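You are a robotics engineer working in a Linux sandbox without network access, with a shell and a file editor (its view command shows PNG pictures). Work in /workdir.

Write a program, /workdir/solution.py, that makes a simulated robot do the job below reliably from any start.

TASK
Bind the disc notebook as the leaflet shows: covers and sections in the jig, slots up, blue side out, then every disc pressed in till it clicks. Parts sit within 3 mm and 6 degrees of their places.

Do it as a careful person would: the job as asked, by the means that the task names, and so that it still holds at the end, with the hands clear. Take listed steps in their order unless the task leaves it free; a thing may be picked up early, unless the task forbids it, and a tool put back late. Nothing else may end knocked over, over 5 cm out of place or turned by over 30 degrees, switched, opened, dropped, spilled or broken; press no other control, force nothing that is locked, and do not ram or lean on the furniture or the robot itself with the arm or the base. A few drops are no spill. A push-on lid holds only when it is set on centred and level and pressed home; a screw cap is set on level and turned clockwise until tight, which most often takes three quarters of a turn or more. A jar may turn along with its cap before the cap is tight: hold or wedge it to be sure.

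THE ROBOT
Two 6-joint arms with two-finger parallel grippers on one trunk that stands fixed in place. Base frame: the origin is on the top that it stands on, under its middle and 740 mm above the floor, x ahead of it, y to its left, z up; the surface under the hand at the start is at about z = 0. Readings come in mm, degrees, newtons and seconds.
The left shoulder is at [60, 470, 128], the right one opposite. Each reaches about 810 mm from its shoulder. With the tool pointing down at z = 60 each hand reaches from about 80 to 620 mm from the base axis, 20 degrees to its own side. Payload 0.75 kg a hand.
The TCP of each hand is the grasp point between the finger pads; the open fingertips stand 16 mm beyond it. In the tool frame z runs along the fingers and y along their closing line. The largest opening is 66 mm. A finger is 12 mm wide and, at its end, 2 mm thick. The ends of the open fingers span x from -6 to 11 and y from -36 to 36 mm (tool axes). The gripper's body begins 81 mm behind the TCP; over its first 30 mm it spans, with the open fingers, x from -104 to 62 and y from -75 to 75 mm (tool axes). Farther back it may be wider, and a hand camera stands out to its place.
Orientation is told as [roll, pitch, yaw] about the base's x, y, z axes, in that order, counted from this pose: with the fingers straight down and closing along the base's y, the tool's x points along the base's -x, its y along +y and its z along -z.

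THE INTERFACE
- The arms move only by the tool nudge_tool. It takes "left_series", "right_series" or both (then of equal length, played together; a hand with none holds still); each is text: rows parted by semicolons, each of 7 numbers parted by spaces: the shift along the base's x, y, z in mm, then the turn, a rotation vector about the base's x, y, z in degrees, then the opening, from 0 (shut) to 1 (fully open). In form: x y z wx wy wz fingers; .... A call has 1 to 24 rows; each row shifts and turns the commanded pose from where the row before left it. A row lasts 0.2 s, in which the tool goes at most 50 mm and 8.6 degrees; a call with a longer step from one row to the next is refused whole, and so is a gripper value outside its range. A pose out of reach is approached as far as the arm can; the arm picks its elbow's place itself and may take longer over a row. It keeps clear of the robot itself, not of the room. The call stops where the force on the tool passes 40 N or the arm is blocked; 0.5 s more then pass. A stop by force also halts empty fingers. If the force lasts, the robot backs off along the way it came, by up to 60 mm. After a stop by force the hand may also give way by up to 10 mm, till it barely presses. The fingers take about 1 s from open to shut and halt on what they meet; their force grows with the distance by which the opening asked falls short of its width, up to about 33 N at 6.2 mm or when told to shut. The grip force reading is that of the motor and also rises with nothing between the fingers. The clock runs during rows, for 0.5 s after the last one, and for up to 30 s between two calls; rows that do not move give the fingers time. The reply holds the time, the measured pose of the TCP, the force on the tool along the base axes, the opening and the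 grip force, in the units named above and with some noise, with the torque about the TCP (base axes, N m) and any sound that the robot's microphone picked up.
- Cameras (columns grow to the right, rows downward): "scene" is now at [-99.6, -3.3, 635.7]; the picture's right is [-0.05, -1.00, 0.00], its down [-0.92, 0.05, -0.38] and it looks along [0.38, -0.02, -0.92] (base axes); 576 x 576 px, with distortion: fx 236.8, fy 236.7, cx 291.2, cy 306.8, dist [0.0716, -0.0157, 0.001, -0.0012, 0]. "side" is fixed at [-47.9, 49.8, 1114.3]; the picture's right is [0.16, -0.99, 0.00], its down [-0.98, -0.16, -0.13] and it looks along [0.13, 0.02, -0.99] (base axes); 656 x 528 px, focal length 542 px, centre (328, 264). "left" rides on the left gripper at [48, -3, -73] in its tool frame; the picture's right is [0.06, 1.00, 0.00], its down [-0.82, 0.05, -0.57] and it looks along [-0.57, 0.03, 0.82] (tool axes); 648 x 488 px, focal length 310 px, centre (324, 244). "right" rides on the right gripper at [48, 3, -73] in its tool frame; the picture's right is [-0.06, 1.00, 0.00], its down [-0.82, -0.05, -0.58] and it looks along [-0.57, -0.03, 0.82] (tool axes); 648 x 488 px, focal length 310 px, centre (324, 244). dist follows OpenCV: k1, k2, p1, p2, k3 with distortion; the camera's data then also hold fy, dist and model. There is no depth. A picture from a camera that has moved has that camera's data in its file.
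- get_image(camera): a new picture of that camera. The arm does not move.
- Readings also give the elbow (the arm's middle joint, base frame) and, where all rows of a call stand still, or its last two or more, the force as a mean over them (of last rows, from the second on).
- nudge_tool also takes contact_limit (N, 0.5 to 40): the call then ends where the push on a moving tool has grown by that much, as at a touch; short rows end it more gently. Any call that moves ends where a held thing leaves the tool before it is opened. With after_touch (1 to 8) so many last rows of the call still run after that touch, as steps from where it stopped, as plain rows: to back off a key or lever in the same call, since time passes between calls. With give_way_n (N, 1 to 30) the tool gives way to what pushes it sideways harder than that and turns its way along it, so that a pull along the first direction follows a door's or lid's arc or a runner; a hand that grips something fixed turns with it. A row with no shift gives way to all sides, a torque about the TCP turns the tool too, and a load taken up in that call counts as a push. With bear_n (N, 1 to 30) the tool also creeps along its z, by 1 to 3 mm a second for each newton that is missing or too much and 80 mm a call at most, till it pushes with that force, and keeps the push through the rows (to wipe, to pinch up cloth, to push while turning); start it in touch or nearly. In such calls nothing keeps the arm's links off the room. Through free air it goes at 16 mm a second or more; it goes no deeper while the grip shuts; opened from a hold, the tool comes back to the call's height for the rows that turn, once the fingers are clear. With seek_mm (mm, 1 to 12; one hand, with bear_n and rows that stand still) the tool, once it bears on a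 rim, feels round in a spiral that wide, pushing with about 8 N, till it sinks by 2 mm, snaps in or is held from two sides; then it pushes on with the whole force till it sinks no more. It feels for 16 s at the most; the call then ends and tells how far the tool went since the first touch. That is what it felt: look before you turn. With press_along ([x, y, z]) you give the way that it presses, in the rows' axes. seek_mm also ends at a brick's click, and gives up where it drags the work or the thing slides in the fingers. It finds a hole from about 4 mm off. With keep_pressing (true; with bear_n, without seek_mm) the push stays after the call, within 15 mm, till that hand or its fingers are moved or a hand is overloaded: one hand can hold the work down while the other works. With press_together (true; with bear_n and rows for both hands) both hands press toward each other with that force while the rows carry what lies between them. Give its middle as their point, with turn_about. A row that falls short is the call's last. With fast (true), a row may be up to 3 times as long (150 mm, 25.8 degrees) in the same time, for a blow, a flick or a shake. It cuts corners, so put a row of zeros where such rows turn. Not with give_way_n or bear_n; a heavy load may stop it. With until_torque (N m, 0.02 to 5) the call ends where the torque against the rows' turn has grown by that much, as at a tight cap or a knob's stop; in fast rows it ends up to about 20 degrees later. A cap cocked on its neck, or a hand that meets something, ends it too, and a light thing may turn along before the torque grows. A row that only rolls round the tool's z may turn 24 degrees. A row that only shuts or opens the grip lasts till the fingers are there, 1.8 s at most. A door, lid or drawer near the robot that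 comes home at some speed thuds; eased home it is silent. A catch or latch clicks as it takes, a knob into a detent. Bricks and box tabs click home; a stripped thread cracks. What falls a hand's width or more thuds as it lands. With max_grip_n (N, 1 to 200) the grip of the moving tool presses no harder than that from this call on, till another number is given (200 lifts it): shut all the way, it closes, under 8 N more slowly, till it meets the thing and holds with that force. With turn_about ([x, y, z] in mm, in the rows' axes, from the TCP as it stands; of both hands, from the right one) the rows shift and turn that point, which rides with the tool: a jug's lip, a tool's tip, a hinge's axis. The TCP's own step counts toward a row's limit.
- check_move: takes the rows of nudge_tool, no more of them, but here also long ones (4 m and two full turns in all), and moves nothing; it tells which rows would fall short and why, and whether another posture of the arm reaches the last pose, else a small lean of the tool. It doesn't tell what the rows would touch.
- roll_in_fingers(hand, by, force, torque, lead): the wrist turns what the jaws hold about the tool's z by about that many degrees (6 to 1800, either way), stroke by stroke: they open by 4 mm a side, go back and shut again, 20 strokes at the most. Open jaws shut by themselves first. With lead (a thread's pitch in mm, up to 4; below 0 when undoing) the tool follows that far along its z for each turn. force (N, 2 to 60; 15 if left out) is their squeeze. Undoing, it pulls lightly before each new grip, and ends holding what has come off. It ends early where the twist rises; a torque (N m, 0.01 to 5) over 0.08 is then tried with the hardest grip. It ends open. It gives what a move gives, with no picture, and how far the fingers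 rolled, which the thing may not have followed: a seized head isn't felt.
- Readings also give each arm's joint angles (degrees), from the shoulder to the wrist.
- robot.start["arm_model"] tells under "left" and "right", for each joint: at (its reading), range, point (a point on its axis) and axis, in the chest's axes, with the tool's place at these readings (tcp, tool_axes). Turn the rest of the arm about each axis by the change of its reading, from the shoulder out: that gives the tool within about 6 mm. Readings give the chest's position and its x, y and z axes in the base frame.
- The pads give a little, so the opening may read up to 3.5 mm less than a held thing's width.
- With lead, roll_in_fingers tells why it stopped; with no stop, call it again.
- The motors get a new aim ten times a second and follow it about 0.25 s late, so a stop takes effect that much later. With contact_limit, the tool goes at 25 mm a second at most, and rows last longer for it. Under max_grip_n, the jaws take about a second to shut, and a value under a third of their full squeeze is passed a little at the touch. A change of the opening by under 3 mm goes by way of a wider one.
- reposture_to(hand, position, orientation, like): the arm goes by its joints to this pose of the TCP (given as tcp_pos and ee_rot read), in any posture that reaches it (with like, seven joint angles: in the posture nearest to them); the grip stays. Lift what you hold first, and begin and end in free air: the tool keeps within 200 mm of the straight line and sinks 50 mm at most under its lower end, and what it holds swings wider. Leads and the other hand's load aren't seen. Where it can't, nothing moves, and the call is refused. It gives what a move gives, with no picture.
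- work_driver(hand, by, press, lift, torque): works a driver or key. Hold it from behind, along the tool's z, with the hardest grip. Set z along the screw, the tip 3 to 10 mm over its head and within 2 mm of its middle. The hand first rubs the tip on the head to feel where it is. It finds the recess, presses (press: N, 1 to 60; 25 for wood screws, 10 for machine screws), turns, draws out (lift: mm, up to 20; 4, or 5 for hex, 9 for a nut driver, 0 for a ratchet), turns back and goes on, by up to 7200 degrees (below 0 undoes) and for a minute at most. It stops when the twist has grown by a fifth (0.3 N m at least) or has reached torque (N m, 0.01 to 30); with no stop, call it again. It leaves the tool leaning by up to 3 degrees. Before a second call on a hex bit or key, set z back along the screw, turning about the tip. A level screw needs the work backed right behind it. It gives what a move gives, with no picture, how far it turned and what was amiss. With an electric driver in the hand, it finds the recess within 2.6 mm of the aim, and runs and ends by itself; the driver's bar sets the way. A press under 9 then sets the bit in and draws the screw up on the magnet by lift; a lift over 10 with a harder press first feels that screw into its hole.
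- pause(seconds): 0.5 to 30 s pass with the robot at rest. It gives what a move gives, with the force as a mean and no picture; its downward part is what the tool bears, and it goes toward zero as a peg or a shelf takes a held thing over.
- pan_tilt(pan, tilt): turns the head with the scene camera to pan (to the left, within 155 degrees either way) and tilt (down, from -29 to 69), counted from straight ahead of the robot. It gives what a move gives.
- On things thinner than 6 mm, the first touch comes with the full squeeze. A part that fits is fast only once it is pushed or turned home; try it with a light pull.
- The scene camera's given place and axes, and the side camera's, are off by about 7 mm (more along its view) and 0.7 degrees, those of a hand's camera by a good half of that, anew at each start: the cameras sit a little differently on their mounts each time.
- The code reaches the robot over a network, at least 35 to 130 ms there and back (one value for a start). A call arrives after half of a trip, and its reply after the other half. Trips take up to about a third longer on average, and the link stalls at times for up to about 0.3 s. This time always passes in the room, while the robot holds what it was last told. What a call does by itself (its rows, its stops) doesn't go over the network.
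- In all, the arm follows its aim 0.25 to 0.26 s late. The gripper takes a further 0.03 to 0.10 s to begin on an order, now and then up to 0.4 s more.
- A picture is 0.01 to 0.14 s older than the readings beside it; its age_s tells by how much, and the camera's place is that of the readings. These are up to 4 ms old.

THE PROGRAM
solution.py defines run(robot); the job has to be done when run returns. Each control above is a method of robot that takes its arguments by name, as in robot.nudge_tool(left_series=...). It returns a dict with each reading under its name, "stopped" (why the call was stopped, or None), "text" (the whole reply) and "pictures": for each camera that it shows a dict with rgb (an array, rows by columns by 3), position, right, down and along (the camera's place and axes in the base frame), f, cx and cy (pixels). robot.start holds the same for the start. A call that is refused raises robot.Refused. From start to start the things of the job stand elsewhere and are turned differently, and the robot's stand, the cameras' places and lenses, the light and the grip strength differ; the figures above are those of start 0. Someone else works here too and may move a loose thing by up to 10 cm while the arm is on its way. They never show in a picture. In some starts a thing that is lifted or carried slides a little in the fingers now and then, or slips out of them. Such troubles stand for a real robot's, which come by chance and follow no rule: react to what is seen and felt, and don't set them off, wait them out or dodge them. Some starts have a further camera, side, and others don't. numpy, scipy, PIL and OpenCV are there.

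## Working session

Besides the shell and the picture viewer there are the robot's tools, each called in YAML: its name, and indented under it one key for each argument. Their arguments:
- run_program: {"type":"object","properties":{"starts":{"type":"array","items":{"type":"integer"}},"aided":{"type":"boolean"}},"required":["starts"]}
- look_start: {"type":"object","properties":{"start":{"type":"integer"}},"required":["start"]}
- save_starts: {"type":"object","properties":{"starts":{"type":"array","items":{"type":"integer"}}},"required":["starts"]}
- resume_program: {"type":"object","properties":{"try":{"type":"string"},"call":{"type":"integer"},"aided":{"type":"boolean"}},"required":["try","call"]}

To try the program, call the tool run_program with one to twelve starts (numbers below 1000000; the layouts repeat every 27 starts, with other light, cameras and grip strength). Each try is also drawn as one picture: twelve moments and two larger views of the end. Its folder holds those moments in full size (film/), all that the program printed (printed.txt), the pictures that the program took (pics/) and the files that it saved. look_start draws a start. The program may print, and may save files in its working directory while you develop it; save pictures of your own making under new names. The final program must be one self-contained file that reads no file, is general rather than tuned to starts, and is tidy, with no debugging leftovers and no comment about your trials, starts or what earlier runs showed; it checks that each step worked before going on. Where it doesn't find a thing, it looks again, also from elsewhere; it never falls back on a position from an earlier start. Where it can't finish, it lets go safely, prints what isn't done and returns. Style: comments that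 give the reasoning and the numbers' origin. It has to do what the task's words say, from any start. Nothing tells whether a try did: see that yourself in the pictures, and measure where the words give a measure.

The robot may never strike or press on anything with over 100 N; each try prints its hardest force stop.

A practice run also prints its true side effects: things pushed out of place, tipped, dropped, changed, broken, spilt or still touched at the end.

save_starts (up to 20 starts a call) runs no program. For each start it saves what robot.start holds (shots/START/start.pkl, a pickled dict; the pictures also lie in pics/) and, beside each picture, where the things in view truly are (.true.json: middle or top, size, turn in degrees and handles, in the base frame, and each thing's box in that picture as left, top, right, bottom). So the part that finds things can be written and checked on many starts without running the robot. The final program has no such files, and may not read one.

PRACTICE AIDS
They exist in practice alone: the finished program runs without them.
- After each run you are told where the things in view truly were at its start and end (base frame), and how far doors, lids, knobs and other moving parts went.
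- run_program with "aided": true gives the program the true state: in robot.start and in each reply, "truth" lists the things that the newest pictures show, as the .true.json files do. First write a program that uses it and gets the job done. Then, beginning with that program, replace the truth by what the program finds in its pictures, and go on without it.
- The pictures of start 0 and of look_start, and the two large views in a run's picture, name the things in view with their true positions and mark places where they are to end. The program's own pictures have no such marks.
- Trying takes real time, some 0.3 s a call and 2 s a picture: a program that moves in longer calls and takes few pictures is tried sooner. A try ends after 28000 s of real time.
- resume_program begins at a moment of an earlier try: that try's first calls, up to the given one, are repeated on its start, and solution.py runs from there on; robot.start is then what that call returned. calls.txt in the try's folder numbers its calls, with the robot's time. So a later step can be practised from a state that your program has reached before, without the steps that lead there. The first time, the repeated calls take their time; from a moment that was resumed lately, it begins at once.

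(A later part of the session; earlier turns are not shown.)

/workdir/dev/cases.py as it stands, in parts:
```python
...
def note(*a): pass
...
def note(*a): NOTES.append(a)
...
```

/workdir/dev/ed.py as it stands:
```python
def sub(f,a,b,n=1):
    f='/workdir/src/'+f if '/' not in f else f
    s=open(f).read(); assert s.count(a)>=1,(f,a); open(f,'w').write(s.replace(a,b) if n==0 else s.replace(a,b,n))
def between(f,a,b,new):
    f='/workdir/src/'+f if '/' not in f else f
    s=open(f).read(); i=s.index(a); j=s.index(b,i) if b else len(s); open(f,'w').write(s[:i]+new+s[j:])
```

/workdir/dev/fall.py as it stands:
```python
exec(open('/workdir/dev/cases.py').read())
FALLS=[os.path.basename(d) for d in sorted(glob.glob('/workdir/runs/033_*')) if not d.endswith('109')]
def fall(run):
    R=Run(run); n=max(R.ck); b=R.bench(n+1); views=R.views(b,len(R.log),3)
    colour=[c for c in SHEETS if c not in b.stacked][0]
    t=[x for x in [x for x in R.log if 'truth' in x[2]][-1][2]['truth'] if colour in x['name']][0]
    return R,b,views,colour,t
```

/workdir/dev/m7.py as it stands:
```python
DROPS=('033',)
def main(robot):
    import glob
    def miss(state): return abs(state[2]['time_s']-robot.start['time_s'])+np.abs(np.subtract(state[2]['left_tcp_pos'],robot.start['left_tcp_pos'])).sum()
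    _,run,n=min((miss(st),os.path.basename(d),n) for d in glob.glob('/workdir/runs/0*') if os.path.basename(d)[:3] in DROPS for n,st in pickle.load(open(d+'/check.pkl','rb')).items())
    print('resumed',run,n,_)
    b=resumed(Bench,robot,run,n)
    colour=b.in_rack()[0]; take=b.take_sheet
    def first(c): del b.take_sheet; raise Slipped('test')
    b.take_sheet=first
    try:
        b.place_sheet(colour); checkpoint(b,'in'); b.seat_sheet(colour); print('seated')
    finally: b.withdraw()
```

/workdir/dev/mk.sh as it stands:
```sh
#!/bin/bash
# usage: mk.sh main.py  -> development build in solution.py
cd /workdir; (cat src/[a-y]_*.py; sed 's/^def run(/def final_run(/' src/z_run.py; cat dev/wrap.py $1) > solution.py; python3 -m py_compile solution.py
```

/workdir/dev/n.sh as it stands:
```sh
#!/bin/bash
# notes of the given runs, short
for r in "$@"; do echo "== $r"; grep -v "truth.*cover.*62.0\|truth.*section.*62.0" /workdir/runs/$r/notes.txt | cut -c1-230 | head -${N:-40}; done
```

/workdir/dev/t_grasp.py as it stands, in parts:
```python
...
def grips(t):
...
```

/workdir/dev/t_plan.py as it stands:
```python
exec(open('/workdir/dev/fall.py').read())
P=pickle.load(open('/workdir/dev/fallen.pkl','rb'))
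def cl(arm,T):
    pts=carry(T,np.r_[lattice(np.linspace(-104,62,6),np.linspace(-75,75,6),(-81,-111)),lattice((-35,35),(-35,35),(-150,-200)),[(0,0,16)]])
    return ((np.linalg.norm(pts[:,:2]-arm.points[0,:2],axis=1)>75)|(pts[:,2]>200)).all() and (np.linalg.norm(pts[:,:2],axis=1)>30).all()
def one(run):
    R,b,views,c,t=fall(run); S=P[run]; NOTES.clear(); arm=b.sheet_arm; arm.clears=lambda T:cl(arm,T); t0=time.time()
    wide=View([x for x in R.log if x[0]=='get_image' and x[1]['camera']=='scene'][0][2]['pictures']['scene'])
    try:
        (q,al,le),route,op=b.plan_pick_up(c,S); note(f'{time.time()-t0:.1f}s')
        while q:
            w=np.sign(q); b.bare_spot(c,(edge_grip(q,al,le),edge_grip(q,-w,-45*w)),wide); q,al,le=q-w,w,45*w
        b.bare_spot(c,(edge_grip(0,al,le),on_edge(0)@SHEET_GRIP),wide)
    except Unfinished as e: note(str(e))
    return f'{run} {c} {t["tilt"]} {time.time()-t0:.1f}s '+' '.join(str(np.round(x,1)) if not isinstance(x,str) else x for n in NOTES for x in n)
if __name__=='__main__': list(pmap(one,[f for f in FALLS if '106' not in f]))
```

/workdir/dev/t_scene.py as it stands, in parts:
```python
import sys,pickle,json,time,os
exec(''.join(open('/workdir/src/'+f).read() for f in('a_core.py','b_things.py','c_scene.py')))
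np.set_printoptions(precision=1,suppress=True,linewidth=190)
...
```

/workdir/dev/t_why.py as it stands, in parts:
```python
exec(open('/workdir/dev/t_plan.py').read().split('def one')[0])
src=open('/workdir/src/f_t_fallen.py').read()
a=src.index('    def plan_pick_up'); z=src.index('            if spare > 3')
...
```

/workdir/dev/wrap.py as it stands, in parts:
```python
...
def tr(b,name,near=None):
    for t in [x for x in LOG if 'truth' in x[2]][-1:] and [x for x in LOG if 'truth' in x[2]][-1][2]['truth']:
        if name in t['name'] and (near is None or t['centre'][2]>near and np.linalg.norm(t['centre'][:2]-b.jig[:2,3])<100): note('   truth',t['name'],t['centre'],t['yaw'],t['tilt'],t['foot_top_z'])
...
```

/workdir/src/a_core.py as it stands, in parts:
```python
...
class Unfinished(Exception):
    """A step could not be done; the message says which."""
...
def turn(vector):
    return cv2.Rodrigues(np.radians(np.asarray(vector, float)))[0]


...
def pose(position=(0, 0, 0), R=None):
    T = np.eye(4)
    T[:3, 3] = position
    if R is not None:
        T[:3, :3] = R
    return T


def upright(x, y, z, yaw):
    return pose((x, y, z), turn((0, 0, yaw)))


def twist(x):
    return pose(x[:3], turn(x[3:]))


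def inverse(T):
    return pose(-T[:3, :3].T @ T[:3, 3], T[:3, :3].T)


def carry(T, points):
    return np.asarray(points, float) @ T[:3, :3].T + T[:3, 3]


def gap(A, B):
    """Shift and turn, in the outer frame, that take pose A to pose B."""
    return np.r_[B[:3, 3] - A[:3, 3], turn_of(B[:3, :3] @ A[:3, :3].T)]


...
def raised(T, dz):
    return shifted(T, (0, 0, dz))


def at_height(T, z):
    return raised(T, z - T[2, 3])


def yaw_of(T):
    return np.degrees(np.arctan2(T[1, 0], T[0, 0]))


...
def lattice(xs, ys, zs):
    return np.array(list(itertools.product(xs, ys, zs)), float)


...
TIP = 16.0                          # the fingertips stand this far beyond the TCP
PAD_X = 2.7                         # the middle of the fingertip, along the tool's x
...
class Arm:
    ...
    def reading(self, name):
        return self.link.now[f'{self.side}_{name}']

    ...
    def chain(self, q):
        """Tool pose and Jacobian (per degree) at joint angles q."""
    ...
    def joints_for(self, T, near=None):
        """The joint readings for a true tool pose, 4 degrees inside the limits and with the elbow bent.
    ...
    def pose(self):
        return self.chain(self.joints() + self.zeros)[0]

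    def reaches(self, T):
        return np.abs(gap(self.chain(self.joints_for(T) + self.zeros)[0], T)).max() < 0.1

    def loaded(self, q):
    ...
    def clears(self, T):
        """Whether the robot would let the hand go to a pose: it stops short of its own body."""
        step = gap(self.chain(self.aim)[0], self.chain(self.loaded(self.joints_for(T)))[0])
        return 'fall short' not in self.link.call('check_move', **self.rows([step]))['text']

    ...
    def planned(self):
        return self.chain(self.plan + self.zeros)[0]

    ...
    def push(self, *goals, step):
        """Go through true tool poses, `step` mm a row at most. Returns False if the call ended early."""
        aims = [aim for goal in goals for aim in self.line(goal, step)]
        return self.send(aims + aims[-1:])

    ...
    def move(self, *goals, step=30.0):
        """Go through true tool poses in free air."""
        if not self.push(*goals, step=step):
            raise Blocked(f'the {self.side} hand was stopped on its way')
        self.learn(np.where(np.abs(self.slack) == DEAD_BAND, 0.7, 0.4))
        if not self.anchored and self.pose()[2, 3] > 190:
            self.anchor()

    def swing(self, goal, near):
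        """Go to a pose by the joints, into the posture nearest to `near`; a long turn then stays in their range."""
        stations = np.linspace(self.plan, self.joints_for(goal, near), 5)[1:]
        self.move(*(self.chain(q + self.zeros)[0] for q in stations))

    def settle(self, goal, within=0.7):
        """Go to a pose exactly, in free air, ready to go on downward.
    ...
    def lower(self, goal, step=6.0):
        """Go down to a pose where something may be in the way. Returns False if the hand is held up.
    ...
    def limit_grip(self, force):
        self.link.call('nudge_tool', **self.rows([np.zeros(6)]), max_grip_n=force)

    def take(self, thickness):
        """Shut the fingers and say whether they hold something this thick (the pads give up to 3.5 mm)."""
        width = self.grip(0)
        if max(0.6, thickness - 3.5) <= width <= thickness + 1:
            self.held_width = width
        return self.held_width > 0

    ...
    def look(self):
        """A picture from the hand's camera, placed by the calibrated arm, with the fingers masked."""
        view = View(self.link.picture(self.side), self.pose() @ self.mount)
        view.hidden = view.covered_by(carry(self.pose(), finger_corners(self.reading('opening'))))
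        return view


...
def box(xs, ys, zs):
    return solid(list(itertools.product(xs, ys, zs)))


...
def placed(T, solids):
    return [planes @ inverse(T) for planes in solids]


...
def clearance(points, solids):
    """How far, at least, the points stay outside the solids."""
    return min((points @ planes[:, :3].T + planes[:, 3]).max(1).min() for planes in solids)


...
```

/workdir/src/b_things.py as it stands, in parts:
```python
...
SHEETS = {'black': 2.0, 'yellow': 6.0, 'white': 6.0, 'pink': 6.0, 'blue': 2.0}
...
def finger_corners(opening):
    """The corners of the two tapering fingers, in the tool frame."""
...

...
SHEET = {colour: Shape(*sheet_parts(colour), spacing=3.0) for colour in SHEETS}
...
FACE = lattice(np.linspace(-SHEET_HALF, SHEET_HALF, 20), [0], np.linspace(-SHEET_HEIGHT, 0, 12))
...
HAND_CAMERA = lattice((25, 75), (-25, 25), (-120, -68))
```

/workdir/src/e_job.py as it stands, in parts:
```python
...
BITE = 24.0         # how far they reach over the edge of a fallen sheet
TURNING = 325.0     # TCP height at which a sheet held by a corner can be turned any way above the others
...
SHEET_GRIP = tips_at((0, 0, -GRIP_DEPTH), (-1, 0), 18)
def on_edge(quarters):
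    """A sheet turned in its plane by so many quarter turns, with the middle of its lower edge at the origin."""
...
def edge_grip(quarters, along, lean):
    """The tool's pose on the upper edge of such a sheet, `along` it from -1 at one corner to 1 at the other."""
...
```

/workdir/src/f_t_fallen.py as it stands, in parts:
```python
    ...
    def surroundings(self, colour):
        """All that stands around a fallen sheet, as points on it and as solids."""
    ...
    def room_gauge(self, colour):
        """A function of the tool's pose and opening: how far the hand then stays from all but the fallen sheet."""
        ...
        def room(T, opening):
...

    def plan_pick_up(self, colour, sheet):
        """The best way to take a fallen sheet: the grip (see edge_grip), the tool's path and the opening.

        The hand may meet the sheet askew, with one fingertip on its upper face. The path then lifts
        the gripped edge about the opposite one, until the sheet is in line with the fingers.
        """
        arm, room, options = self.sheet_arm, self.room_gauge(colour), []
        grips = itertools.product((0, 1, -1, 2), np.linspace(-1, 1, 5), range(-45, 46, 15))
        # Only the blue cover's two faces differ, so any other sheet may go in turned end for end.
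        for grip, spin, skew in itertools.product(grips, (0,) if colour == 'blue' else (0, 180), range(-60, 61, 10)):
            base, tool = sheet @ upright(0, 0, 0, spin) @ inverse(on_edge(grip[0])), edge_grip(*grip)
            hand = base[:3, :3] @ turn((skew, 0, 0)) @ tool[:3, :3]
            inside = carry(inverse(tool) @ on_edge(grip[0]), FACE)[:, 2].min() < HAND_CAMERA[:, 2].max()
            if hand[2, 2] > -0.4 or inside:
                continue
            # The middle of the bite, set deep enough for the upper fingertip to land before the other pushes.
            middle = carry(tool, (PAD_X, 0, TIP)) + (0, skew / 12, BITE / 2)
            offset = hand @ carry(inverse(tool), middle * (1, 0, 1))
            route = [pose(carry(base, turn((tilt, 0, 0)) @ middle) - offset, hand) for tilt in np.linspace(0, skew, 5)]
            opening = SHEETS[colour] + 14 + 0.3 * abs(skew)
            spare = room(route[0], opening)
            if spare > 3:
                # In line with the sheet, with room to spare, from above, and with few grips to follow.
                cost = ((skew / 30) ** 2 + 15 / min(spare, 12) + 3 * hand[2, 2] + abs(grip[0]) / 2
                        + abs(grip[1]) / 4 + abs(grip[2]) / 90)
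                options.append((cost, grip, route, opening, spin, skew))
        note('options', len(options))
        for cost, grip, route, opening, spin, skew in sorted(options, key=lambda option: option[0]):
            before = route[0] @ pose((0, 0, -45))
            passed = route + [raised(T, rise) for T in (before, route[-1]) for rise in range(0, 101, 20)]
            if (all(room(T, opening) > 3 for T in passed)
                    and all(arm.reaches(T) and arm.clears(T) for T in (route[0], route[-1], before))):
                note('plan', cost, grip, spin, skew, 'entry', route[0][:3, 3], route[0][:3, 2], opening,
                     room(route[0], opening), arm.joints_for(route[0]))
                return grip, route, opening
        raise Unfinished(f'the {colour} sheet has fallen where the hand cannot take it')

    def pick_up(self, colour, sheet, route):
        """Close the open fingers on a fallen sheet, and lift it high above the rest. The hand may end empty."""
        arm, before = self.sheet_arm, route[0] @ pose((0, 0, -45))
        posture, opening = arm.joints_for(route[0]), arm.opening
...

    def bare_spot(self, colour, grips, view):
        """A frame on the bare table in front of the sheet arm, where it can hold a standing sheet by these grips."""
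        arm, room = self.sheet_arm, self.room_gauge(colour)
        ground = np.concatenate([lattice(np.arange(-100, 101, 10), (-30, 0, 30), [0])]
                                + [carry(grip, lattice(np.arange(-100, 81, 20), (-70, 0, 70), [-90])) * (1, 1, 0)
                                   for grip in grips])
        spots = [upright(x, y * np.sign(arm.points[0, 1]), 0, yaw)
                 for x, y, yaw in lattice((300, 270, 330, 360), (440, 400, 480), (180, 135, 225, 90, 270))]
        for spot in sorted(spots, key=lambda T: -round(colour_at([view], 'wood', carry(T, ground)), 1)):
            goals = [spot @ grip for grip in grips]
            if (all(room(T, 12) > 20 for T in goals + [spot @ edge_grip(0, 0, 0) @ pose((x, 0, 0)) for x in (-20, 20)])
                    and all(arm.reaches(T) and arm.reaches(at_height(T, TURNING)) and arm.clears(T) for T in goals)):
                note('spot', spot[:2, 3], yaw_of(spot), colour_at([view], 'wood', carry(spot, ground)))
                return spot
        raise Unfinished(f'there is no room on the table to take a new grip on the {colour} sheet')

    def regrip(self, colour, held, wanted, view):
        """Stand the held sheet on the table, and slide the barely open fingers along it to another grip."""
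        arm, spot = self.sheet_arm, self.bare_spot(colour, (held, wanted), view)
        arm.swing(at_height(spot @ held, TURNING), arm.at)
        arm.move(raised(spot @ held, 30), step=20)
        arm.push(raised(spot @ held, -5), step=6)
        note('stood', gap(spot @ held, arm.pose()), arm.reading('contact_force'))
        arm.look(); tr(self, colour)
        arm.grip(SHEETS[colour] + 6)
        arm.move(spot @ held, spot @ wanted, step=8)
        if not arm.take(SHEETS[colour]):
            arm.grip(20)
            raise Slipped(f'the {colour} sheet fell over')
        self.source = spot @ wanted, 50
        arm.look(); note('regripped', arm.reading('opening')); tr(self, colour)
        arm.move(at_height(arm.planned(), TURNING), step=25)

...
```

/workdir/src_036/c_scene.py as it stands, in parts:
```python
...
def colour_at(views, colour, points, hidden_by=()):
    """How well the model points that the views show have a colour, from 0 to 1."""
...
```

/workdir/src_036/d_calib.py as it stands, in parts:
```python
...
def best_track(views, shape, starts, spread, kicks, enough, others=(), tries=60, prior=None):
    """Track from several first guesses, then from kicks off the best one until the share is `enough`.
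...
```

```bash
cd /workdir; cat > dev/t_x.py <<'EOF'
exec(open('/workdir/dev/t_plan.py').read().split('def one')[0])
R,b,views,c,t=fall('033_start102'); arm=b.sheet_arm; room=b.room_gauge(c); S=P['033_start102']
grip,spin,skew=(1,-1,0),180,-60
base, tool = S @ upright(0, 0, 0, spin) @ inverse(on_edge(grip[0])), edge_grip(*grip)
hand = base[:3, :3] @ turn((skew, 0, 0)) @ tool[:3, :3]
middle = carry(tool, (PAD_X, 0, TIP)) + (0, skew / 12, BITE / 2)
offset = hand @ carry(inverse(tool), middle * (1, 0, 1))
route = [pose(carry(base, turn((tilt, 0, 0)) @ middle) - offset, hand) for tilt in np.linspace(0, skew, 5)]
before=route[0]@pose((0,0,-45))
print([round(room(T,38)) for T in route+[raised(T, rise) for T in (before, route[-1]) for rise in range(0, 101, 20)]])
for T in (route[0],route[-1],before): print(T[:3,3],arm.reaches(T),cl(arm,T),arm.joints_for(T))
print(arm.plan,arm.limits.T)
print(carry(inverse(S)@route[0],finger_corners(38)[:,:4]))
for yaw in (90,135,180,225,270):
  for x,y in ((300,440),(360,440)):
    spot=upright(x,y,0,yaw)
    for g in (edge_grip(0,-1,-45),on_edge(0)@SHEET_GRIP):
        T=spot@g; print(x,y,yaw,round(room(T,12)),arm.reaches(T),arm.reaches(at_height(T,TURNING)),cl(arm,T),arm.joints_for(T).round(),end=' | ')
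    print()
EOF
python3 dev/t_x.py
```

```text
[8, 19, 29, 32, 45, 11, 11, 11, 11, 11, 11, 45, 59, 74, 74, 74, 74]
[ 75.46 143.14  43.03] True False [ 87.30  23.44  98.85   2.90  87.93 -93.19]
[ 76.33 221.32 189.55] True True [ 86.62  -0.85 103.04   2.51 108.02 -94.09]
[ 75.98 120.51  81.92] True False [ 87.35  23.69  89.97   2.92  96.56 -93.23]
[ 70.23 -11.99 104.90   9.26  69.79 -21.75] [[-175.00 -104.00    2.00 -175.00 -105.00 -175.00]
 [ 175.00   70.00  178.00  175.00  126.00  175.00]]
[[[-87.45  24.89 -19.00]
  [-88.75  25.64 -19.00]
  [-87.45  24.89 -29.05]
  [-88.75  25.64 -29.05]]

 [[-54.55   5.89 -19.00]
  [-53.25   5.14 -19.00]
  [-54.55   5.89 -29.05]
  [-53.25   5.14 -29.05]]]
300 440 90 -63 True False True [ 46.00  10.00 118.00 -26.00  88.00 -34.00] | 300 440 90 34 True True True [  -8.00  -15.00  134.00   23.00   64.00 -109.00] | 
360 440 90 -36 True False True [ 39.00  16.00 108.00 -30.00  89.00 -40.00] | 360 440 90 34 True True True [  -7.00   -4.00  123.00   23.00   64.00 -107.00] | 
300 440 135 -59 True False True [ 25.00  24.00  96.00 -11.00 103.00 -19.00] | 300 440 135 56 True True True [ -5.00 -24.00 143.00  21.00  51.00 -61.00] | 
360 440 135 -9 True False True [ 22.00  33.00  79.00 -13.00 109.00 -23.00] | 360 440 135 26 True True True [ -4.00 -12.00 132.00  21.00  49.00 -60.00] | 
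300 440 180 30 True False True [  3.00  28.00  89.00   6.00 108.00   2.00] | 300 440 180 29 True True True [  9.00 -28.00 145.00  -1.00  45.00  11.00] | 
360 440 180 30 True False True [  3.00  39.00  69.00   6.00 117.00   2.00] | 360 440 180 30 True True True [  7.00 -15.00 135.00   0.00  42.00   8.00] | 
300 440 225 69 True False True [-18.00  20.00 102.00  23.00  99.00  22.00] | 300 440 225 24 True True True [ 21.00 -21.00 140.00 -17.00  55.00  76.00] | 
360 440 225 69 True False True [-16.00  30.00  85.00  25.00 105.00  26.00] | 360 440 225 2 True True True [ 16.00 -10.00 130.00 -17.00  53.00  72.00] | 
300 440 270 69 True False True [ -39.00    3.00  127.00 -142.00  -82.00 -144.00] | 300 440 270 14 True True True [ 21.00 -12.00 132.00 -15.00  68.00 118.00] | 
360 440 270 69 True False True [ -33.00   11.00  116.00 -139.00  -82.00 -139.00] | 360 440 270 -5 True True True [ 17.00  -1.00 120.00 -15.00  68.00 114.00] | 
```

```bash
cd /workdir; python3 - <<'EOF'
exec(open('dev/ed.py').read())
sub('a_core.py','''    def reaches(self, T):
        return np.abs(gap(self.chain(self.joints_for(T) + self.zeros)[0], T)).max() < 0.1
''','''    def reaches(self, T, near=None):
        return np.abs(gap(self.chain(self.joints_for(T, near) + self.zeros)[0], T)).max() < 0.1
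''')
between('f_t_fallen.py','    def bare_spot','    def regrip','''    def bare_spot(self, grips, view):
        """A frame on the bare table in front of the sheet arm, where it can hold a standing sheet by these grips."""
        arm, rack = self.sheet_arm, placed(self.rack, [box((-100, 100), (-125, 125), (-100, 100))])
        # The table under the sheet, and under the hand's body.
        ground = np.concatenate([lattice(np.arange(-100, 101, 10), (-30, 0, 30), [0])]
                                + [carry(grip, lattice(np.arange(-100, 81, 20), (-70, 0, 70), [-90])) * (1, 1, 0)
                                   for grip in grips])
        spots = [upright(x, y * np.sign(arm.points[0, 1]), 0, yaw)
                 for x, y, yaw in lattice((300, 330, 360, 390), (440, 400, 480), (180, 135, 225, 90, 270))]
        bare = [round(colour_at([view], 'wood', carry(spot, ground)), 1) for spot in spots]
        for share, spot in sorted(zip(bare, spots), key=lambda pair: -pair[0]):
            if (share > 0.75 and clearance(carry(spot, ground), rack) > 0
                    and all(arm.reaches(spot @ grip, arm.at) and arm.clears(spot @ grip) for grip in grips)):
                note('spot', spot[:2, 3], yaw_of(spot), share)
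                return spot
        raise Unfinished('there is no room on the table to take a new grip on the fallen sheet')

''')
sub('f_t_fallen.py',"self.bare_spot(colour, (held, wanted), view)","self.bare_spot((held, wanted), view)")
s=open('dev/t_plan.py').read().replace('bare_spot(c,','bare_spot(').replace("axis=1)>30).all()","axis=1)>10).all()"); open('dev/t_plan.py','w').write(s)
EOF
python3 dev/t_plan.py; dev/mk.sh dev/m7.py
```

```text
033_start100 black 43 3.0s options 892 plan -1.3 [ 0.00  0.00 30.00] 0 0 entry [204.80 130.50 134.20] [-0.10  0.20 -1.00] 16.0 13.2 [ 68.60  13.30  91.60  -1.40  86.90 -19.50] 1.5s spot [300.00 480.00] 135.0 1.0
033_start101 black 61 4.8s options 118 plan 1.9 [  1.00   0.00 -15.00] 180 -40 entry [110.40 170.60  67.30] [-0.10  0.70 -0.70] 28.0 10.7 [  81.00   29.60   92.50   -0.50  107.50 -117.00] 1.6s spot [300.00 440.00] 180.0 1.0 spot [360.00 440.00] 135.0 1.0
033_start102 yellow 90 4.9s options 9 plan 4.5 [ 1.00 -0.50  0.00] 180 -60 entry [ 88.50 143.20  42.90] [-0.00  0.50 -0.90] 38.0 6.1 [ 85.60  23.60  98.70   2.00  88.00 -94.70] 1.5s spot [300.00 440.00] 135.0 1.0 spot [300.00 480.00] 90.0 1.0
033_start103 pink 31 3.2s options 220 plan -0.3 [ 0.00  1.00 30.00] 180 10 entry [ 72.80 151.60  91.90] [-0.20  0.60 -0.80] 23.0 10.2 [ 83.20  21.70  94.70   6.40  99.50 155.20] 1.5s spot [300.00 440.00] 90.0 1.0
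033_start105 pink 32 4.9s options 9 plan 5.7 [  1.00   1.00 -15.00] 0 60 entry [148.50 270.80  62.00] [-0.40 -0.60 -0.70] 38.0 5.3 [  26.40   -9.60  149.70   51.50   63.40 -158.90] 1.4s spot [300.00 440.00] 180.0 1.0 spot [300.00 440.00] 90.0 1.0
033_start107 yellow 23 3.1s options 545 plan -1.4 [  0.00  -0.50 -15.00] 0 0 entry [204.40  98.50 144.40] [-0.00 -0.10 -1.00] 20.0 20.9 [ 67.30   5.60  99.70   1.80  69.50 -22.60] 1.6s spot [300.00 480.00] 180.0 1.0
033_start108 pink 116 4.7s options 21 plan 3.8 [ 1.00  0.50 15.00] 0 -50 entry [222.50 287.90  30.90] [-0.10 -0.60 -0.80] 35.0 5.9 [ 18.50  -8.90 153.50  63.10  44.20 -12.00] 1.4s spot [300.00 440.00] 180.0 1.0 spot [300.00 440.00] 90.0 1.0
033_start110 yellow 68 3.5s options 115 the yellow sheet has fallen where the hand cannot take it
033_start111 yellow 66 4.4s options 93 plan 0.5 [-1.00  0.00 15.00] 180 -30 entry [155.10 222.80  90.10] [ 0.20 -0.60 -0.80] 29.0 12.9 [ 69.00 -31.50 154.70   1.10  20.30 109.30] 1.3s spot [360.00 480.00] 135.0 1.0 spot [300.00 480.00] 180.0 1.0
033_start112 blue 38 2.3s options 183 plan -0.9 [0.00 1.00 0.00] 0 -20 entry [227.90 223.30  92.30] [-0.30 -0.00 -0.90] 22.0 22.0 [ 46.30   2.10 116.50  15.10  74.60 -18.30] 0.7s spot [300.00 440.00] 180.0 1.0
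```

resume_program:
  try: "033_start101"
  call: 73
  aided: true

```text
start 101: the program ran to its end; ended at 303 s after 106 calls; force stops 0; side effects: none; picture: runs/037_start101/film.png
truly, at the start (base frame, mm): black back cover middle [112.0, 244.0, 62.0], turned -88.0 degrees; yellow leaf section middle [158.0, 245.0, 62.0], turned -88.0 degrees; white leaf section middle [248.0, 248.0, 62.0], turned -88.0 degrees; pink leaf section middle [68.0, 242.0, 62.0], turned -88.0 degrees; blue front cover middle [204.0, 247.0, 62.0], turned -88.0 degrees; binding disc middle [20.0, -122.0, 32.0], turned -90.0 degrees; binding disc middle [21.0, -162.0, 32.0], turned -90.0 degrees; binding disc middle [21.0, -202.0, 32.0], turned -90.0 degrees; binding disc middle [21.0, -242.0, 32.0], turned -90.0 degrees; binding disc middle [90.0, -141.0, 32.0], turned -90.0 degrees; binding disc middle [91.0, -181.0, 32.0], turned -90.0 degrees; binding disc middle [91.0, -221.0, 32.0], turned -90.0 degrees; disc notebook leaflet middle [408.0, -107.0, 133.0], turned -80.0 degrees; sheet rack middle [158.0, 245.0, 21.0], turned -88.0 degrees; pen pot middle [560.0, 470.0, 49.0], turned -90.0 degrees; disc stand middle [54.0, -181.0, 11.0], turned -90.0 degrees
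truly, at the end (base frame, mm): black back cover middle [218.0, -49.0, 61.0], turned 90.0 degrees; yellow leaf section middle [180.0, 247.0, 62.0], turned -78.0 degrees; white leaf section middle [269.0, 265.0, 62.0], turned -78.0 degrees; pink leaf section middle [93.0, 229.0, 62.0], turned -78.0 degrees; blue front cover middle [225.0, 256.0, 62.0], turned -78.0 degrees; binding disc middle [20.0, -122.0, 32.0], turned -90.0 degrees; binding disc middle [21.0, -162.0, 32.0], turned -90.0 degrees; binding disc middle [21.0, -202.0, 32.0], turned -90.0 degrees; binding disc middle [21.0, -242.0, 32.0], turned -90.0 degrees; binding disc middle [90.0, -141.0, 32.0], turned -90.0 degrees; binding disc middle [91.0, -181.0, 32.0], turned -90.0 degrees; binding disc middle [91.0, -221.0, 32.0], turned -90.0 degrees; sheet rack middle [181.0, 247.0, 21.0], turned -78.0 degrees; left clip middle [540.0, -453.0, 64.0], turned to -0.0 degrees (shut 0.0, open 100.0); box lid middle [560.0, -550.0, 78.0], turned -78.0 degrees; pen pot middle [560.0, 470.0, 49.0], turned -90.0 degrees
truly, parts that move: left clip turns from 0 (shut) to 100 (open) degrees: -0 at the start, -0 to -0 on the way, -0 at the end
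resumed 033_start101 73 0.19999999999998863
The black sheet slipped out of the hand.
seated
```

```bash
cd /workdir; N=60 dev/n.sh 037_start101
```

```text
== 037_start101
[73] slipped
[98] fallen [115.06 250.21  68.24] [-0.87 -0.03  0.49] [0.61 0.84 0.60 0.84 0.61 0.84] [1.33 0.06]
[98]    truth black back cover [111.0, 249.0, 67.0] -88.0 61 [42.0, 93.0]
[98] jolt [-0.20 -0.20 -0.52  0.12  0.18  0.31] 0.52
[98] options 134
[106] plan 2.09 (1, np.float64(0.0), -15) 180 -40 entry [109.59 170.98  68.27] [-0.09  0.75 -0.65] 28.0 9.39 [  81.35   30.04   92.04   -0.85  108.48 -117.52]
[116] last look [ 0.23  0.28 -0.48 -1.36 -0.15  0.64] 0.69
[121] taken [ 2.54  2.13  3.78  0.02 -0.24  0.35] 18.9
[122]    truth black back cover [111.0, 249.0, 67.0] -88.0 61 [41.0, 92.0]
[126] lifted 1.4
[126]    truth black back cover [130.0, 269.0, 129.0] -61.0 58 [55.0, 203.0]
[132] spot [300.00 480.00] 135.0 1.0
[136] stood [ 4.10  0.37  4.62 -0.06 -1.46  0.00] [6.6, -2.5, 25.0]
[137]    truth black back cover [305.0, 476.0, 92.0] 126.0 86 [0.0, 184.0]
[141] regripped 1.4
[141]    truth black back cover [308.0, 469.0, 89.0] -118.0 90 [0.0, 178.0]
[144] spot [330.00 480.00] 180.0 1.0
[147] stood [-0.96 -0.79 -3.90  0.03  0.15  0.09] [-1.1, -1.6, 3.5]
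[152] regripped 1.4
[152]    truth black back cover [325.0, 480.0, 50.0] -180.0 0 [0.0, 100.0]
[157] post [-0.17 -1.37 -1.09 -0.01  0.17  0.15] 0.79
[159] in hand [-0.16  0.05  0.37  0.30  0.36  0.23] 0.88
[165] in hand [-0.77 -0.10 -0.19  0.29  0.08  0.65] 0.8
[171] lowered [-2.78 -0.46 -2.02 -0.13  0.04 -0.09] [-0.5, -4.7, 2.4]
[173] CHECKPOINT in wall 158 sim 285.7
[174] seated -7.05 109.73 0.82 True
[174]    truth black back cover [218.0, -49.0, 61.0] 90.0 10 [12.0, 111.0]
```

View /workdir/runs/037_start101/film.png

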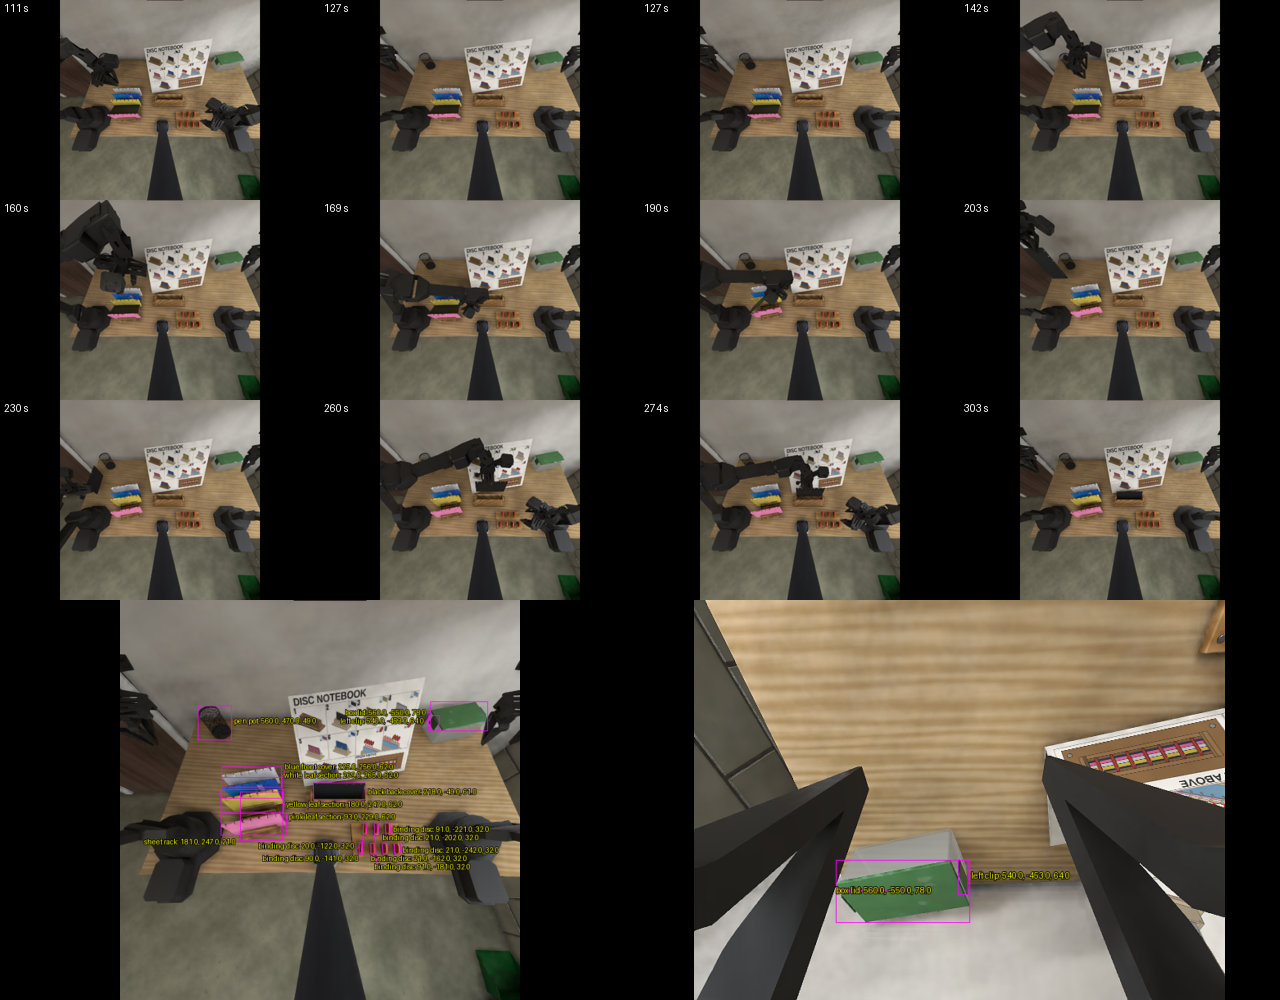

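```bash
cd /workdir; python3 - <<'EOF'
exec(open('dev/ed.py').read())
between('f_t_fallen.py','    def plan_pick_up','    def bare_spot','''    def plan_pick_up(self, colour, sheet):
        """The best way to take a fallen sheet: the grip (see edge_grip), the tool's pose and the opening.

        The hand may meet the sheet askew, with one fingertip on its upper face, since the sheet
        turns into line with the fingers as it is lifted.
        """
        arm, room, options = self.sheet_arm, self.room_gauge(colour), []
        grips = itertools.product((0, 1, -1, 2), np.linspace(-1, 1, 5), range(-45, 46, 15))
        # Only the blue cover's two faces differ, so any other sheet may go in turned end for end.
        for grip, spin, skew in itertools.product(grips, (0,) if colour == 'blue' else (0, 180), range(-60, 61, 10)):
            tool = edge_grip(*grip)
            # About the middle of the bite, and deep enough for the upper fingertip to land before the other pushes.
            middle = pose(carry(tool, (PAD_X, 0, TIP)) + (0, 0, BITE / 2))
            askew = middle @ twist((0, skew / 12, 0, skew, 0, 0)) @ inverse(middle) @ tool
            entry = sheet @ upright(0, 0, 0, spin) @ inverse(on_edge(grip[0])) @ askew
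            opening = SHEETS[colour] + 14 + 0.3 * abs(skew)
            fits = carry(inverse(tool) @ on_edge(grip[0]), FACE)[:, 2].min() > HAND_CAMERA[:, 2].max()
            spare = room(entry, opening) if entry[2, 2] < -0.4 and fits else 0
            if spare > 3:
                # In line with the sheet, with room to spare, from above, and with few grips to follow.
                cost = ((skew / 30) ** 2 + 15 / min(spare, 12) + 3 * entry[2, 2] + abs(grip[0]) / 2
                        + abs(grip[1]) / 4 + abs(grip[2]) / 90)
                options.append((cost, grip, entry, opening, spin, skew))
        note('options', len(options))
        for cost, grip, entry, opening, spin, skew in sorted(options, key=lambda option: option[0]):
            ends = entry, entry @ pose((0, 0, -45))
            if (all(room(raised(T, rise), opening) > 3 for T in ends for rise in range(0, 101, 20))
                    and all(arm.reaches(T) and arm.clears(T) for T in ends)):
                note('plan', cost, np.array(grip), spin, skew, 'entry', entry[:3, 3], entry[:3, 2], opening,
                     room(entry, opening), arm.joints_for(entry))
                return grip, entry, opening
        raise Unfinished(f'the {colour} sheet has fallen where the hand cannot take it')

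    def pick_up(self, colour, sheet, entry):
        """Close the open fingers on a fallen sheet, and lift it high above the rest. The hand may end empty."""
        arm, before = self.sheet_arm, entry @ pose((0, 0, -45))
        posture, opening = arm.joints_for(entry), arm.opening
        arm.move(at_height(arm.planned(), TURNING))
        arm.swing(at_height(before, TURNING), posture)
        arm.move(raised(before, 60))
        if arm.lower(before, 10):
            arm.settle(before, 1.5)
            # The calibration holds less well for a tipped hand, so its own camera has the last word.
            fit = best_track([arm.look()], SHEET[colour], [sheet], (5, 5, 5, 2, 2, 2), (4, 4, 4, 1, 1, 1), 0.85,
                             self.surroundings(colour)[1], tries=20, prior=sheet)
            note('last look', gap(sheet, fit.T), fit.share)
            if fit.share > 0.55:
                entry = fit.T @ inverse(sheet) @ entry
            # A hard grip on a sheet that lies askew between the pads would lever the rack aside.
            arm.limit_grip(10)
            try:
                if arm.lower(entry) and arm.grip(0) > 0.6:
                    note('taken', gap(entry, arm.pose()), arm.reading('opening'))
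                    arm.look(); tr(self, colour)
                    arm.push(raised(entry, 140), step=12)
            finally:
                arm.limit_grip(200)
            if not arm.take(SHEETS[colour]):
                note('missed', arm.reading('opening'))
                arm.grip(opening)
                arm.move(arm.planned() @ pose((0, 0, -45)), step=10)
            arm.look(); note('lifted', arm.reading('opening')); tr(self, colour)
        arm.move(at_height(arm.planned(), TURNING), step=20)

''')
s=open('src/f_t_fallen.py').read().replace('route[0]','entry').replace('route','entry'); open('src/f_t_fallen.py','w').write(s)
EOF
python3 dev/t_plan.py; dev/mk.sh dev/m7.py
```

```text
033_start100 black 43 2.6s options 892 plan -1.3 [ 0.00  0.00 30.00] 0 0 entry [204.80 130.50 134.20] [-0.10  0.20 -1.00] 16.0 13.2 [ 68.60  13.30  91.60  -1.40  86.90 -19.50] 1.4s spot [300.00 480.00] 135.0 1.0
033_start101 black 61 4.2s options 118 plan 1.9 [  1.00   0.00 -15.00] 180 -40 entry [110.40 170.60  67.30] [-0.10  0.70 -0.70] 28.0 10.7 [  81.00   29.60   92.50   -0.50  107.50 -117.00] 1.6s spot [300.00 440.00] 180.0 1.0 spot [360.00 440.00] 135.0 1.0
033_start102 yellow 90 4.3s options 9 plan 4.5 [ 1.00 -0.50  0.00] 180 -60 entry [ 88.50 143.20  42.90] [-0.00  0.50 -0.90] 38.0 6.1 [ 85.60  23.60  98.70   2.00  88.00 -94.70] 1.3s spot [300.00 440.00] 135.0 1.0 spot [300.00 480.00] 90.0 1.0
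033_start103 pink 31 2.6s options 220 plan -0.3 [ 0.00  1.00 30.00] 180 10 entry [ 72.80 151.60  91.90] [-0.20  0.60 -0.80] 23.0 10.2 [ 83.20  21.70  94.70   6.40  99.50 155.20] 1.3s spot [300.00 440.00] 90.0 1.0
033_start105 pink 32 3.9s options 9 plan 5.6 [-1.00 -1.00 15.00] 180 -60 entry [152.40 272.20  58.40] [-0.40 -0.60 -0.70] 38.0 5.3 [ 25.60  -8.20 149.30  51.40  63.30  19.80] 1.3s spot [300.00 440.00] 180.0 1.0 spot [300.00 440.00] 180.0 1.0
033_start107 yellow 23 2.9s options 545 plan -1.4 [  0.00  -0.50 -15.00] 0 0 entry [204.40  98.50 144.40] [-0.00 -0.10 -1.00] 20.0 20.9 [ 67.30   5.60  99.70   1.80  69.50 -22.60] 1.4s spot [300.00 480.00] 180.0 1.0
033_start108 pink 116 4.0s options 21 plan 3.8 [ 1.00  0.50 15.00] 0 -50 entry [222.50 287.90  30.90] [-0.10 -0.60 -0.80] 35.0 5.9 [ 18.50  -8.90 153.50  63.10  44.20 -12.00] 1.2s spot [300.00 440.00] 180.0 1.0 spot [300.00 440.00] 90.0 1.0
033_start110 yellow 68 2.7s options 115 the yellow sheet has fallen where the hand cannot take it
033_start111 yellow 66 4.0s options 93 plan 0.5 [-1.00  0.00 15.00] 180 -30 entry [155.10 222.80  90.10] [ 0.20 -0.60 -0.80] 29.0 12.9 [ 69.00 -31.50 154.70   1.10  20.30 109.30] 1.2s spot [360.00 480.00] 135.0 1.0 spot [300.00 480.00] 180.0 1.0
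033_start112 blue 38 2.0s options 183 plan -0.9 [0.00 1.00 0.00] 0 -20 entry [227.90 223.30  92.30] [-0.30 -0.00 -0.90] 22.0 22.0 [ 46.30   2.10 116.50  15.10  74.60 -18.30] 0.6s spot [300.00 440.00] 180.0 1.0
```

resume_program:
  try: "033_start101"
  call: 73
  aided: true

```text
start 101: the program ran to its end; ended at 253 s after 99 calls; force stops 0; side effects: none; picture: runs/038_start101/film.png
truly, at the start (base frame, mm): black back cover middle [112.0, 244.0, 62.0], turned -88.0 degrees; yellow leaf section middle [158.0, 245.0, 62.0], turned -88.0 degrees; white leaf section middle [248.0, 248.0, 62.0], turned -88.0 degrees; pink leaf section middle [68.0, 242.0, 62.0], turned -88.0 degrees; blue front cover middle [204.0, 247.0, 62.0], turned -88.0 degrees; binding disc middle [20.0, -122.0, 32.0], turned -90.0 degrees; binding disc middle [21.0, -162.0, 32.0], turned -90.0 degrees; binding disc middle [21.0, -202.0, 32.0], turned -90.0 degrees; binding disc middle [21.0, -242.0, 32.0], turned -90.0 degrees; binding disc middle [90.0, -141.0, 32.0], turned -90.0 degrees; binding disc middle [91.0, -181.0, 32.0], turned -90.0 degrees; binding disc middle [91.0, -221.0, 32.0], turned -90.0 degrees; disc notebook leaflet middle [408.0, -107.0, 133.0], turned -80.0 degrees; sheet rack middle [158.0, 245.0, 21.0], turned -88.0 degrees; pen pot middle [560.0, 470.0, 49.0], turned -90.0 degrees; disc stand middle [54.0, -181.0, 11.0], turned -90.0 degrees
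truly, at the end (base frame, mm): black back cover middle [264.0, 513.0, 89.0], turned 129.0 degrees; yellow leaf section middle [152.0, 233.0, 62.0], turned -83.0 degrees; white leaf section middle [242.0, 245.0, 62.0], turned -83.0 degrees; pink leaf section middle [64.0, 223.0, 62.0], turned -83.0 degrees; blue front cover middle [197.0, 239.0, 62.0], turned -83.0 degrees; binding disc middle [20.0, -122.0, 32.0], turned -90.0 degrees; binding disc middle [21.0, -162.0, 32.0], turned -90.0 degrees; binding disc middle [21.0, -202.0, 32.0], turned -90.0 degrees; binding disc middle [21.0, -242.0, 32.0], turned -90.0 degrees; binding disc middle [90.0, -141.0, 32.0], turned -90.0 degrees; binding disc middle [91.0, -181.0, 32.0], turned -90.0 degrees; binding disc middle [91.0, -221.0, 32.0], turned -90.0 degrees; sheet rack middle [153.0, 234.0, 21.0], turned -83.0 degrees; left clip middle [540.0, -453.0, 64.0], turned to -0.0 degrees (shut 0.0, open 100.0); box lid middle [560.0, -550.0, 78.0], turned -78.0 degrees; pen pot middle [560.0, 470.0, 49.0], turned -90.0 degrees
truly, parts that move: left clip turns from 0 (shut) to 100 (open) degrees: -0 at the start, -0 to -0 on the way, -0 at the end
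resumed 033_start101 73 0.19999999999998863
The black sheet slipped out of the hand.
The black sheet slipped out of the hand.
Traceback (most recent call last):
  File "solution.py", line 2065, in main
    b.place_sheet(colour); checkpoint(b,'in'); b.seat_sheet(colour); print('seated')
    ~~~~~~~~~~~~~^^^^^^^^
  File "solution.py", line 1520, in place_sheet
    (self.recover_sheet if lost else self.take_sheet)(colour)
    ~~~~~~~~~~~~~~~~~~~~~~~~~~~~~~~~~~~~~~~~~~~~~~~~~^^^^^^^^
  File "solution.py", line 1715, in recover_sheet
    (quarters, along, lean), entry, arm.opening = self.plan_pick_up(colour, sheet)
                                                  ~~~~~~~~~~~~~~~~~^^^^^^^^^^^^^^^
  File "solution.py", line 1641, in plan_pick_up
    raise Unfinished(f'the {colour} sheet has fallen where the hand cannot take it')
<run_path>.Unfinished: the black sheet has fallen where the hand cannot take it
```

resume_program:
  try: "033_start102"
  call: 100
  aided: true

```text
start 102: the program ran to its end; ended at 589 s after 254 calls; force stops 0; side effects: none; picture: runs/039_start102/film.png
truly, at the start (base frame, mm): black back cover middle [70.0, 256.0, 62.0], turned -83.0 degrees; yellow leaf section middle [117.0, 262.0, 62.0], turned -83.0 degrees; white leaf section middle [206.0, 272.0, 62.0], turned -83.0 degrees; pink leaf section middle [27.0, 251.0, 62.0], turned -83.0 degrees; blue front cover middle [163.0, 267.0, 62.0], turned -83.0 degrees; binding disc middle [161.0, -234.0, 32.0], turned -126.0 degrees; binding disc middle [138.0, -267.0, 32.0], turned -126.0 degrees; binding disc middle [114.0, -300.0, 32.0], turned -126.0 degrees; binding disc middle [91.0, -332.0, 32.0], turned -126.0 degrees; binding disc middle [206.0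, -291.0, 32.0], turned -126.0 degrees; binding disc middle [183.0, -324.0, 32.0], turned -126.0 degrees; binding disc middle [160.0, -357.0, 32.0], turned -126.0 degrees; disc notebook leaflet middle [429.0, -28.0, 133.0], turned -87.0 degrees; disc stand middle [154.0, -303.0, 11.0], turned -126.0 degrees; sheet rack middle [117.0, 262.0, 21.0], turned -83.0 degrees; left clip middle [490.0, -403.0, 64.0], turned to -0.0 degrees (shut 0.0, open 100.0)
truly, at the end (base frame, mm): black back cover middle [166.0, 0.0, 62.0], turned -90.0 degrees; yellow leaf section middle [104.0, 219.0, 45.0], turned -91.0 degrees; white leaf section middle [206.0, 272.0, 62.0], turned -83.0 degrees; pink leaf section middle [27.0, 251.0, 62.0], turned -83.0 degrees; blue front cover middle [163.0, 267.0, 62.0], turned -83.0 degrees; binding disc middle [161.0, -234.0, 32.0], turned -126.0 degrees; binding disc middle [138.0, -267.0, 32.0], turned -126.0 degrees; binding disc middle [114.0, -300.0, 32.0], turned -126.0 degrees; binding disc middle [91.0, -332.0, 32.0], turned -126.0 degrees; binding disc middle [206.0, -291.0, 32.0], turned -126.0 degrees; binding disc middle [183.0, -324.0, 32.0], turned -126.0 degrees; binding disc middle [160.0, -357.0, 32.0], turned -126.0 degrees; disc stand middle [154.0, -303.0, 11.0], turned -126.0 degrees; left clip middle [490.0, -403.0, 64.0], turned to -0.0 degrees (shut 0.0, open 100.0); box lid middle [510.0, -500.0, 78.0], turned -78.0 degrees; sheet rack middle [117.0, 262.0, 21.0], turned -83.0 degrees
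truly, parts that move: left clip turns from 0 (shut) to 100 (open) degrees: -0 at the start, -0 to -0 on the way, -0 at the end
resumed 033_start102 100 0.7000000000000313
The yellow sheet slipped out of the hand.
Traceback (most recent call last):
  File "solution.py", line 2042, in run
    try: main(r)
         ~~~~^^^
  File "solution.py", line 2065, in main
    b.place_sheet(colour); checkpoint(b,'in'); b.seat_sheet(colour); print('seated')
    ~~~~~~~~~~~~~^^^^^^^^
  File "solution.py", line 1535, in place_sheet
    raise Unfinished(f'the {colour} sheet could not be brought into the jig')
<run_path>.Unfinished: the yellow sheet could not be brought into the jig
```

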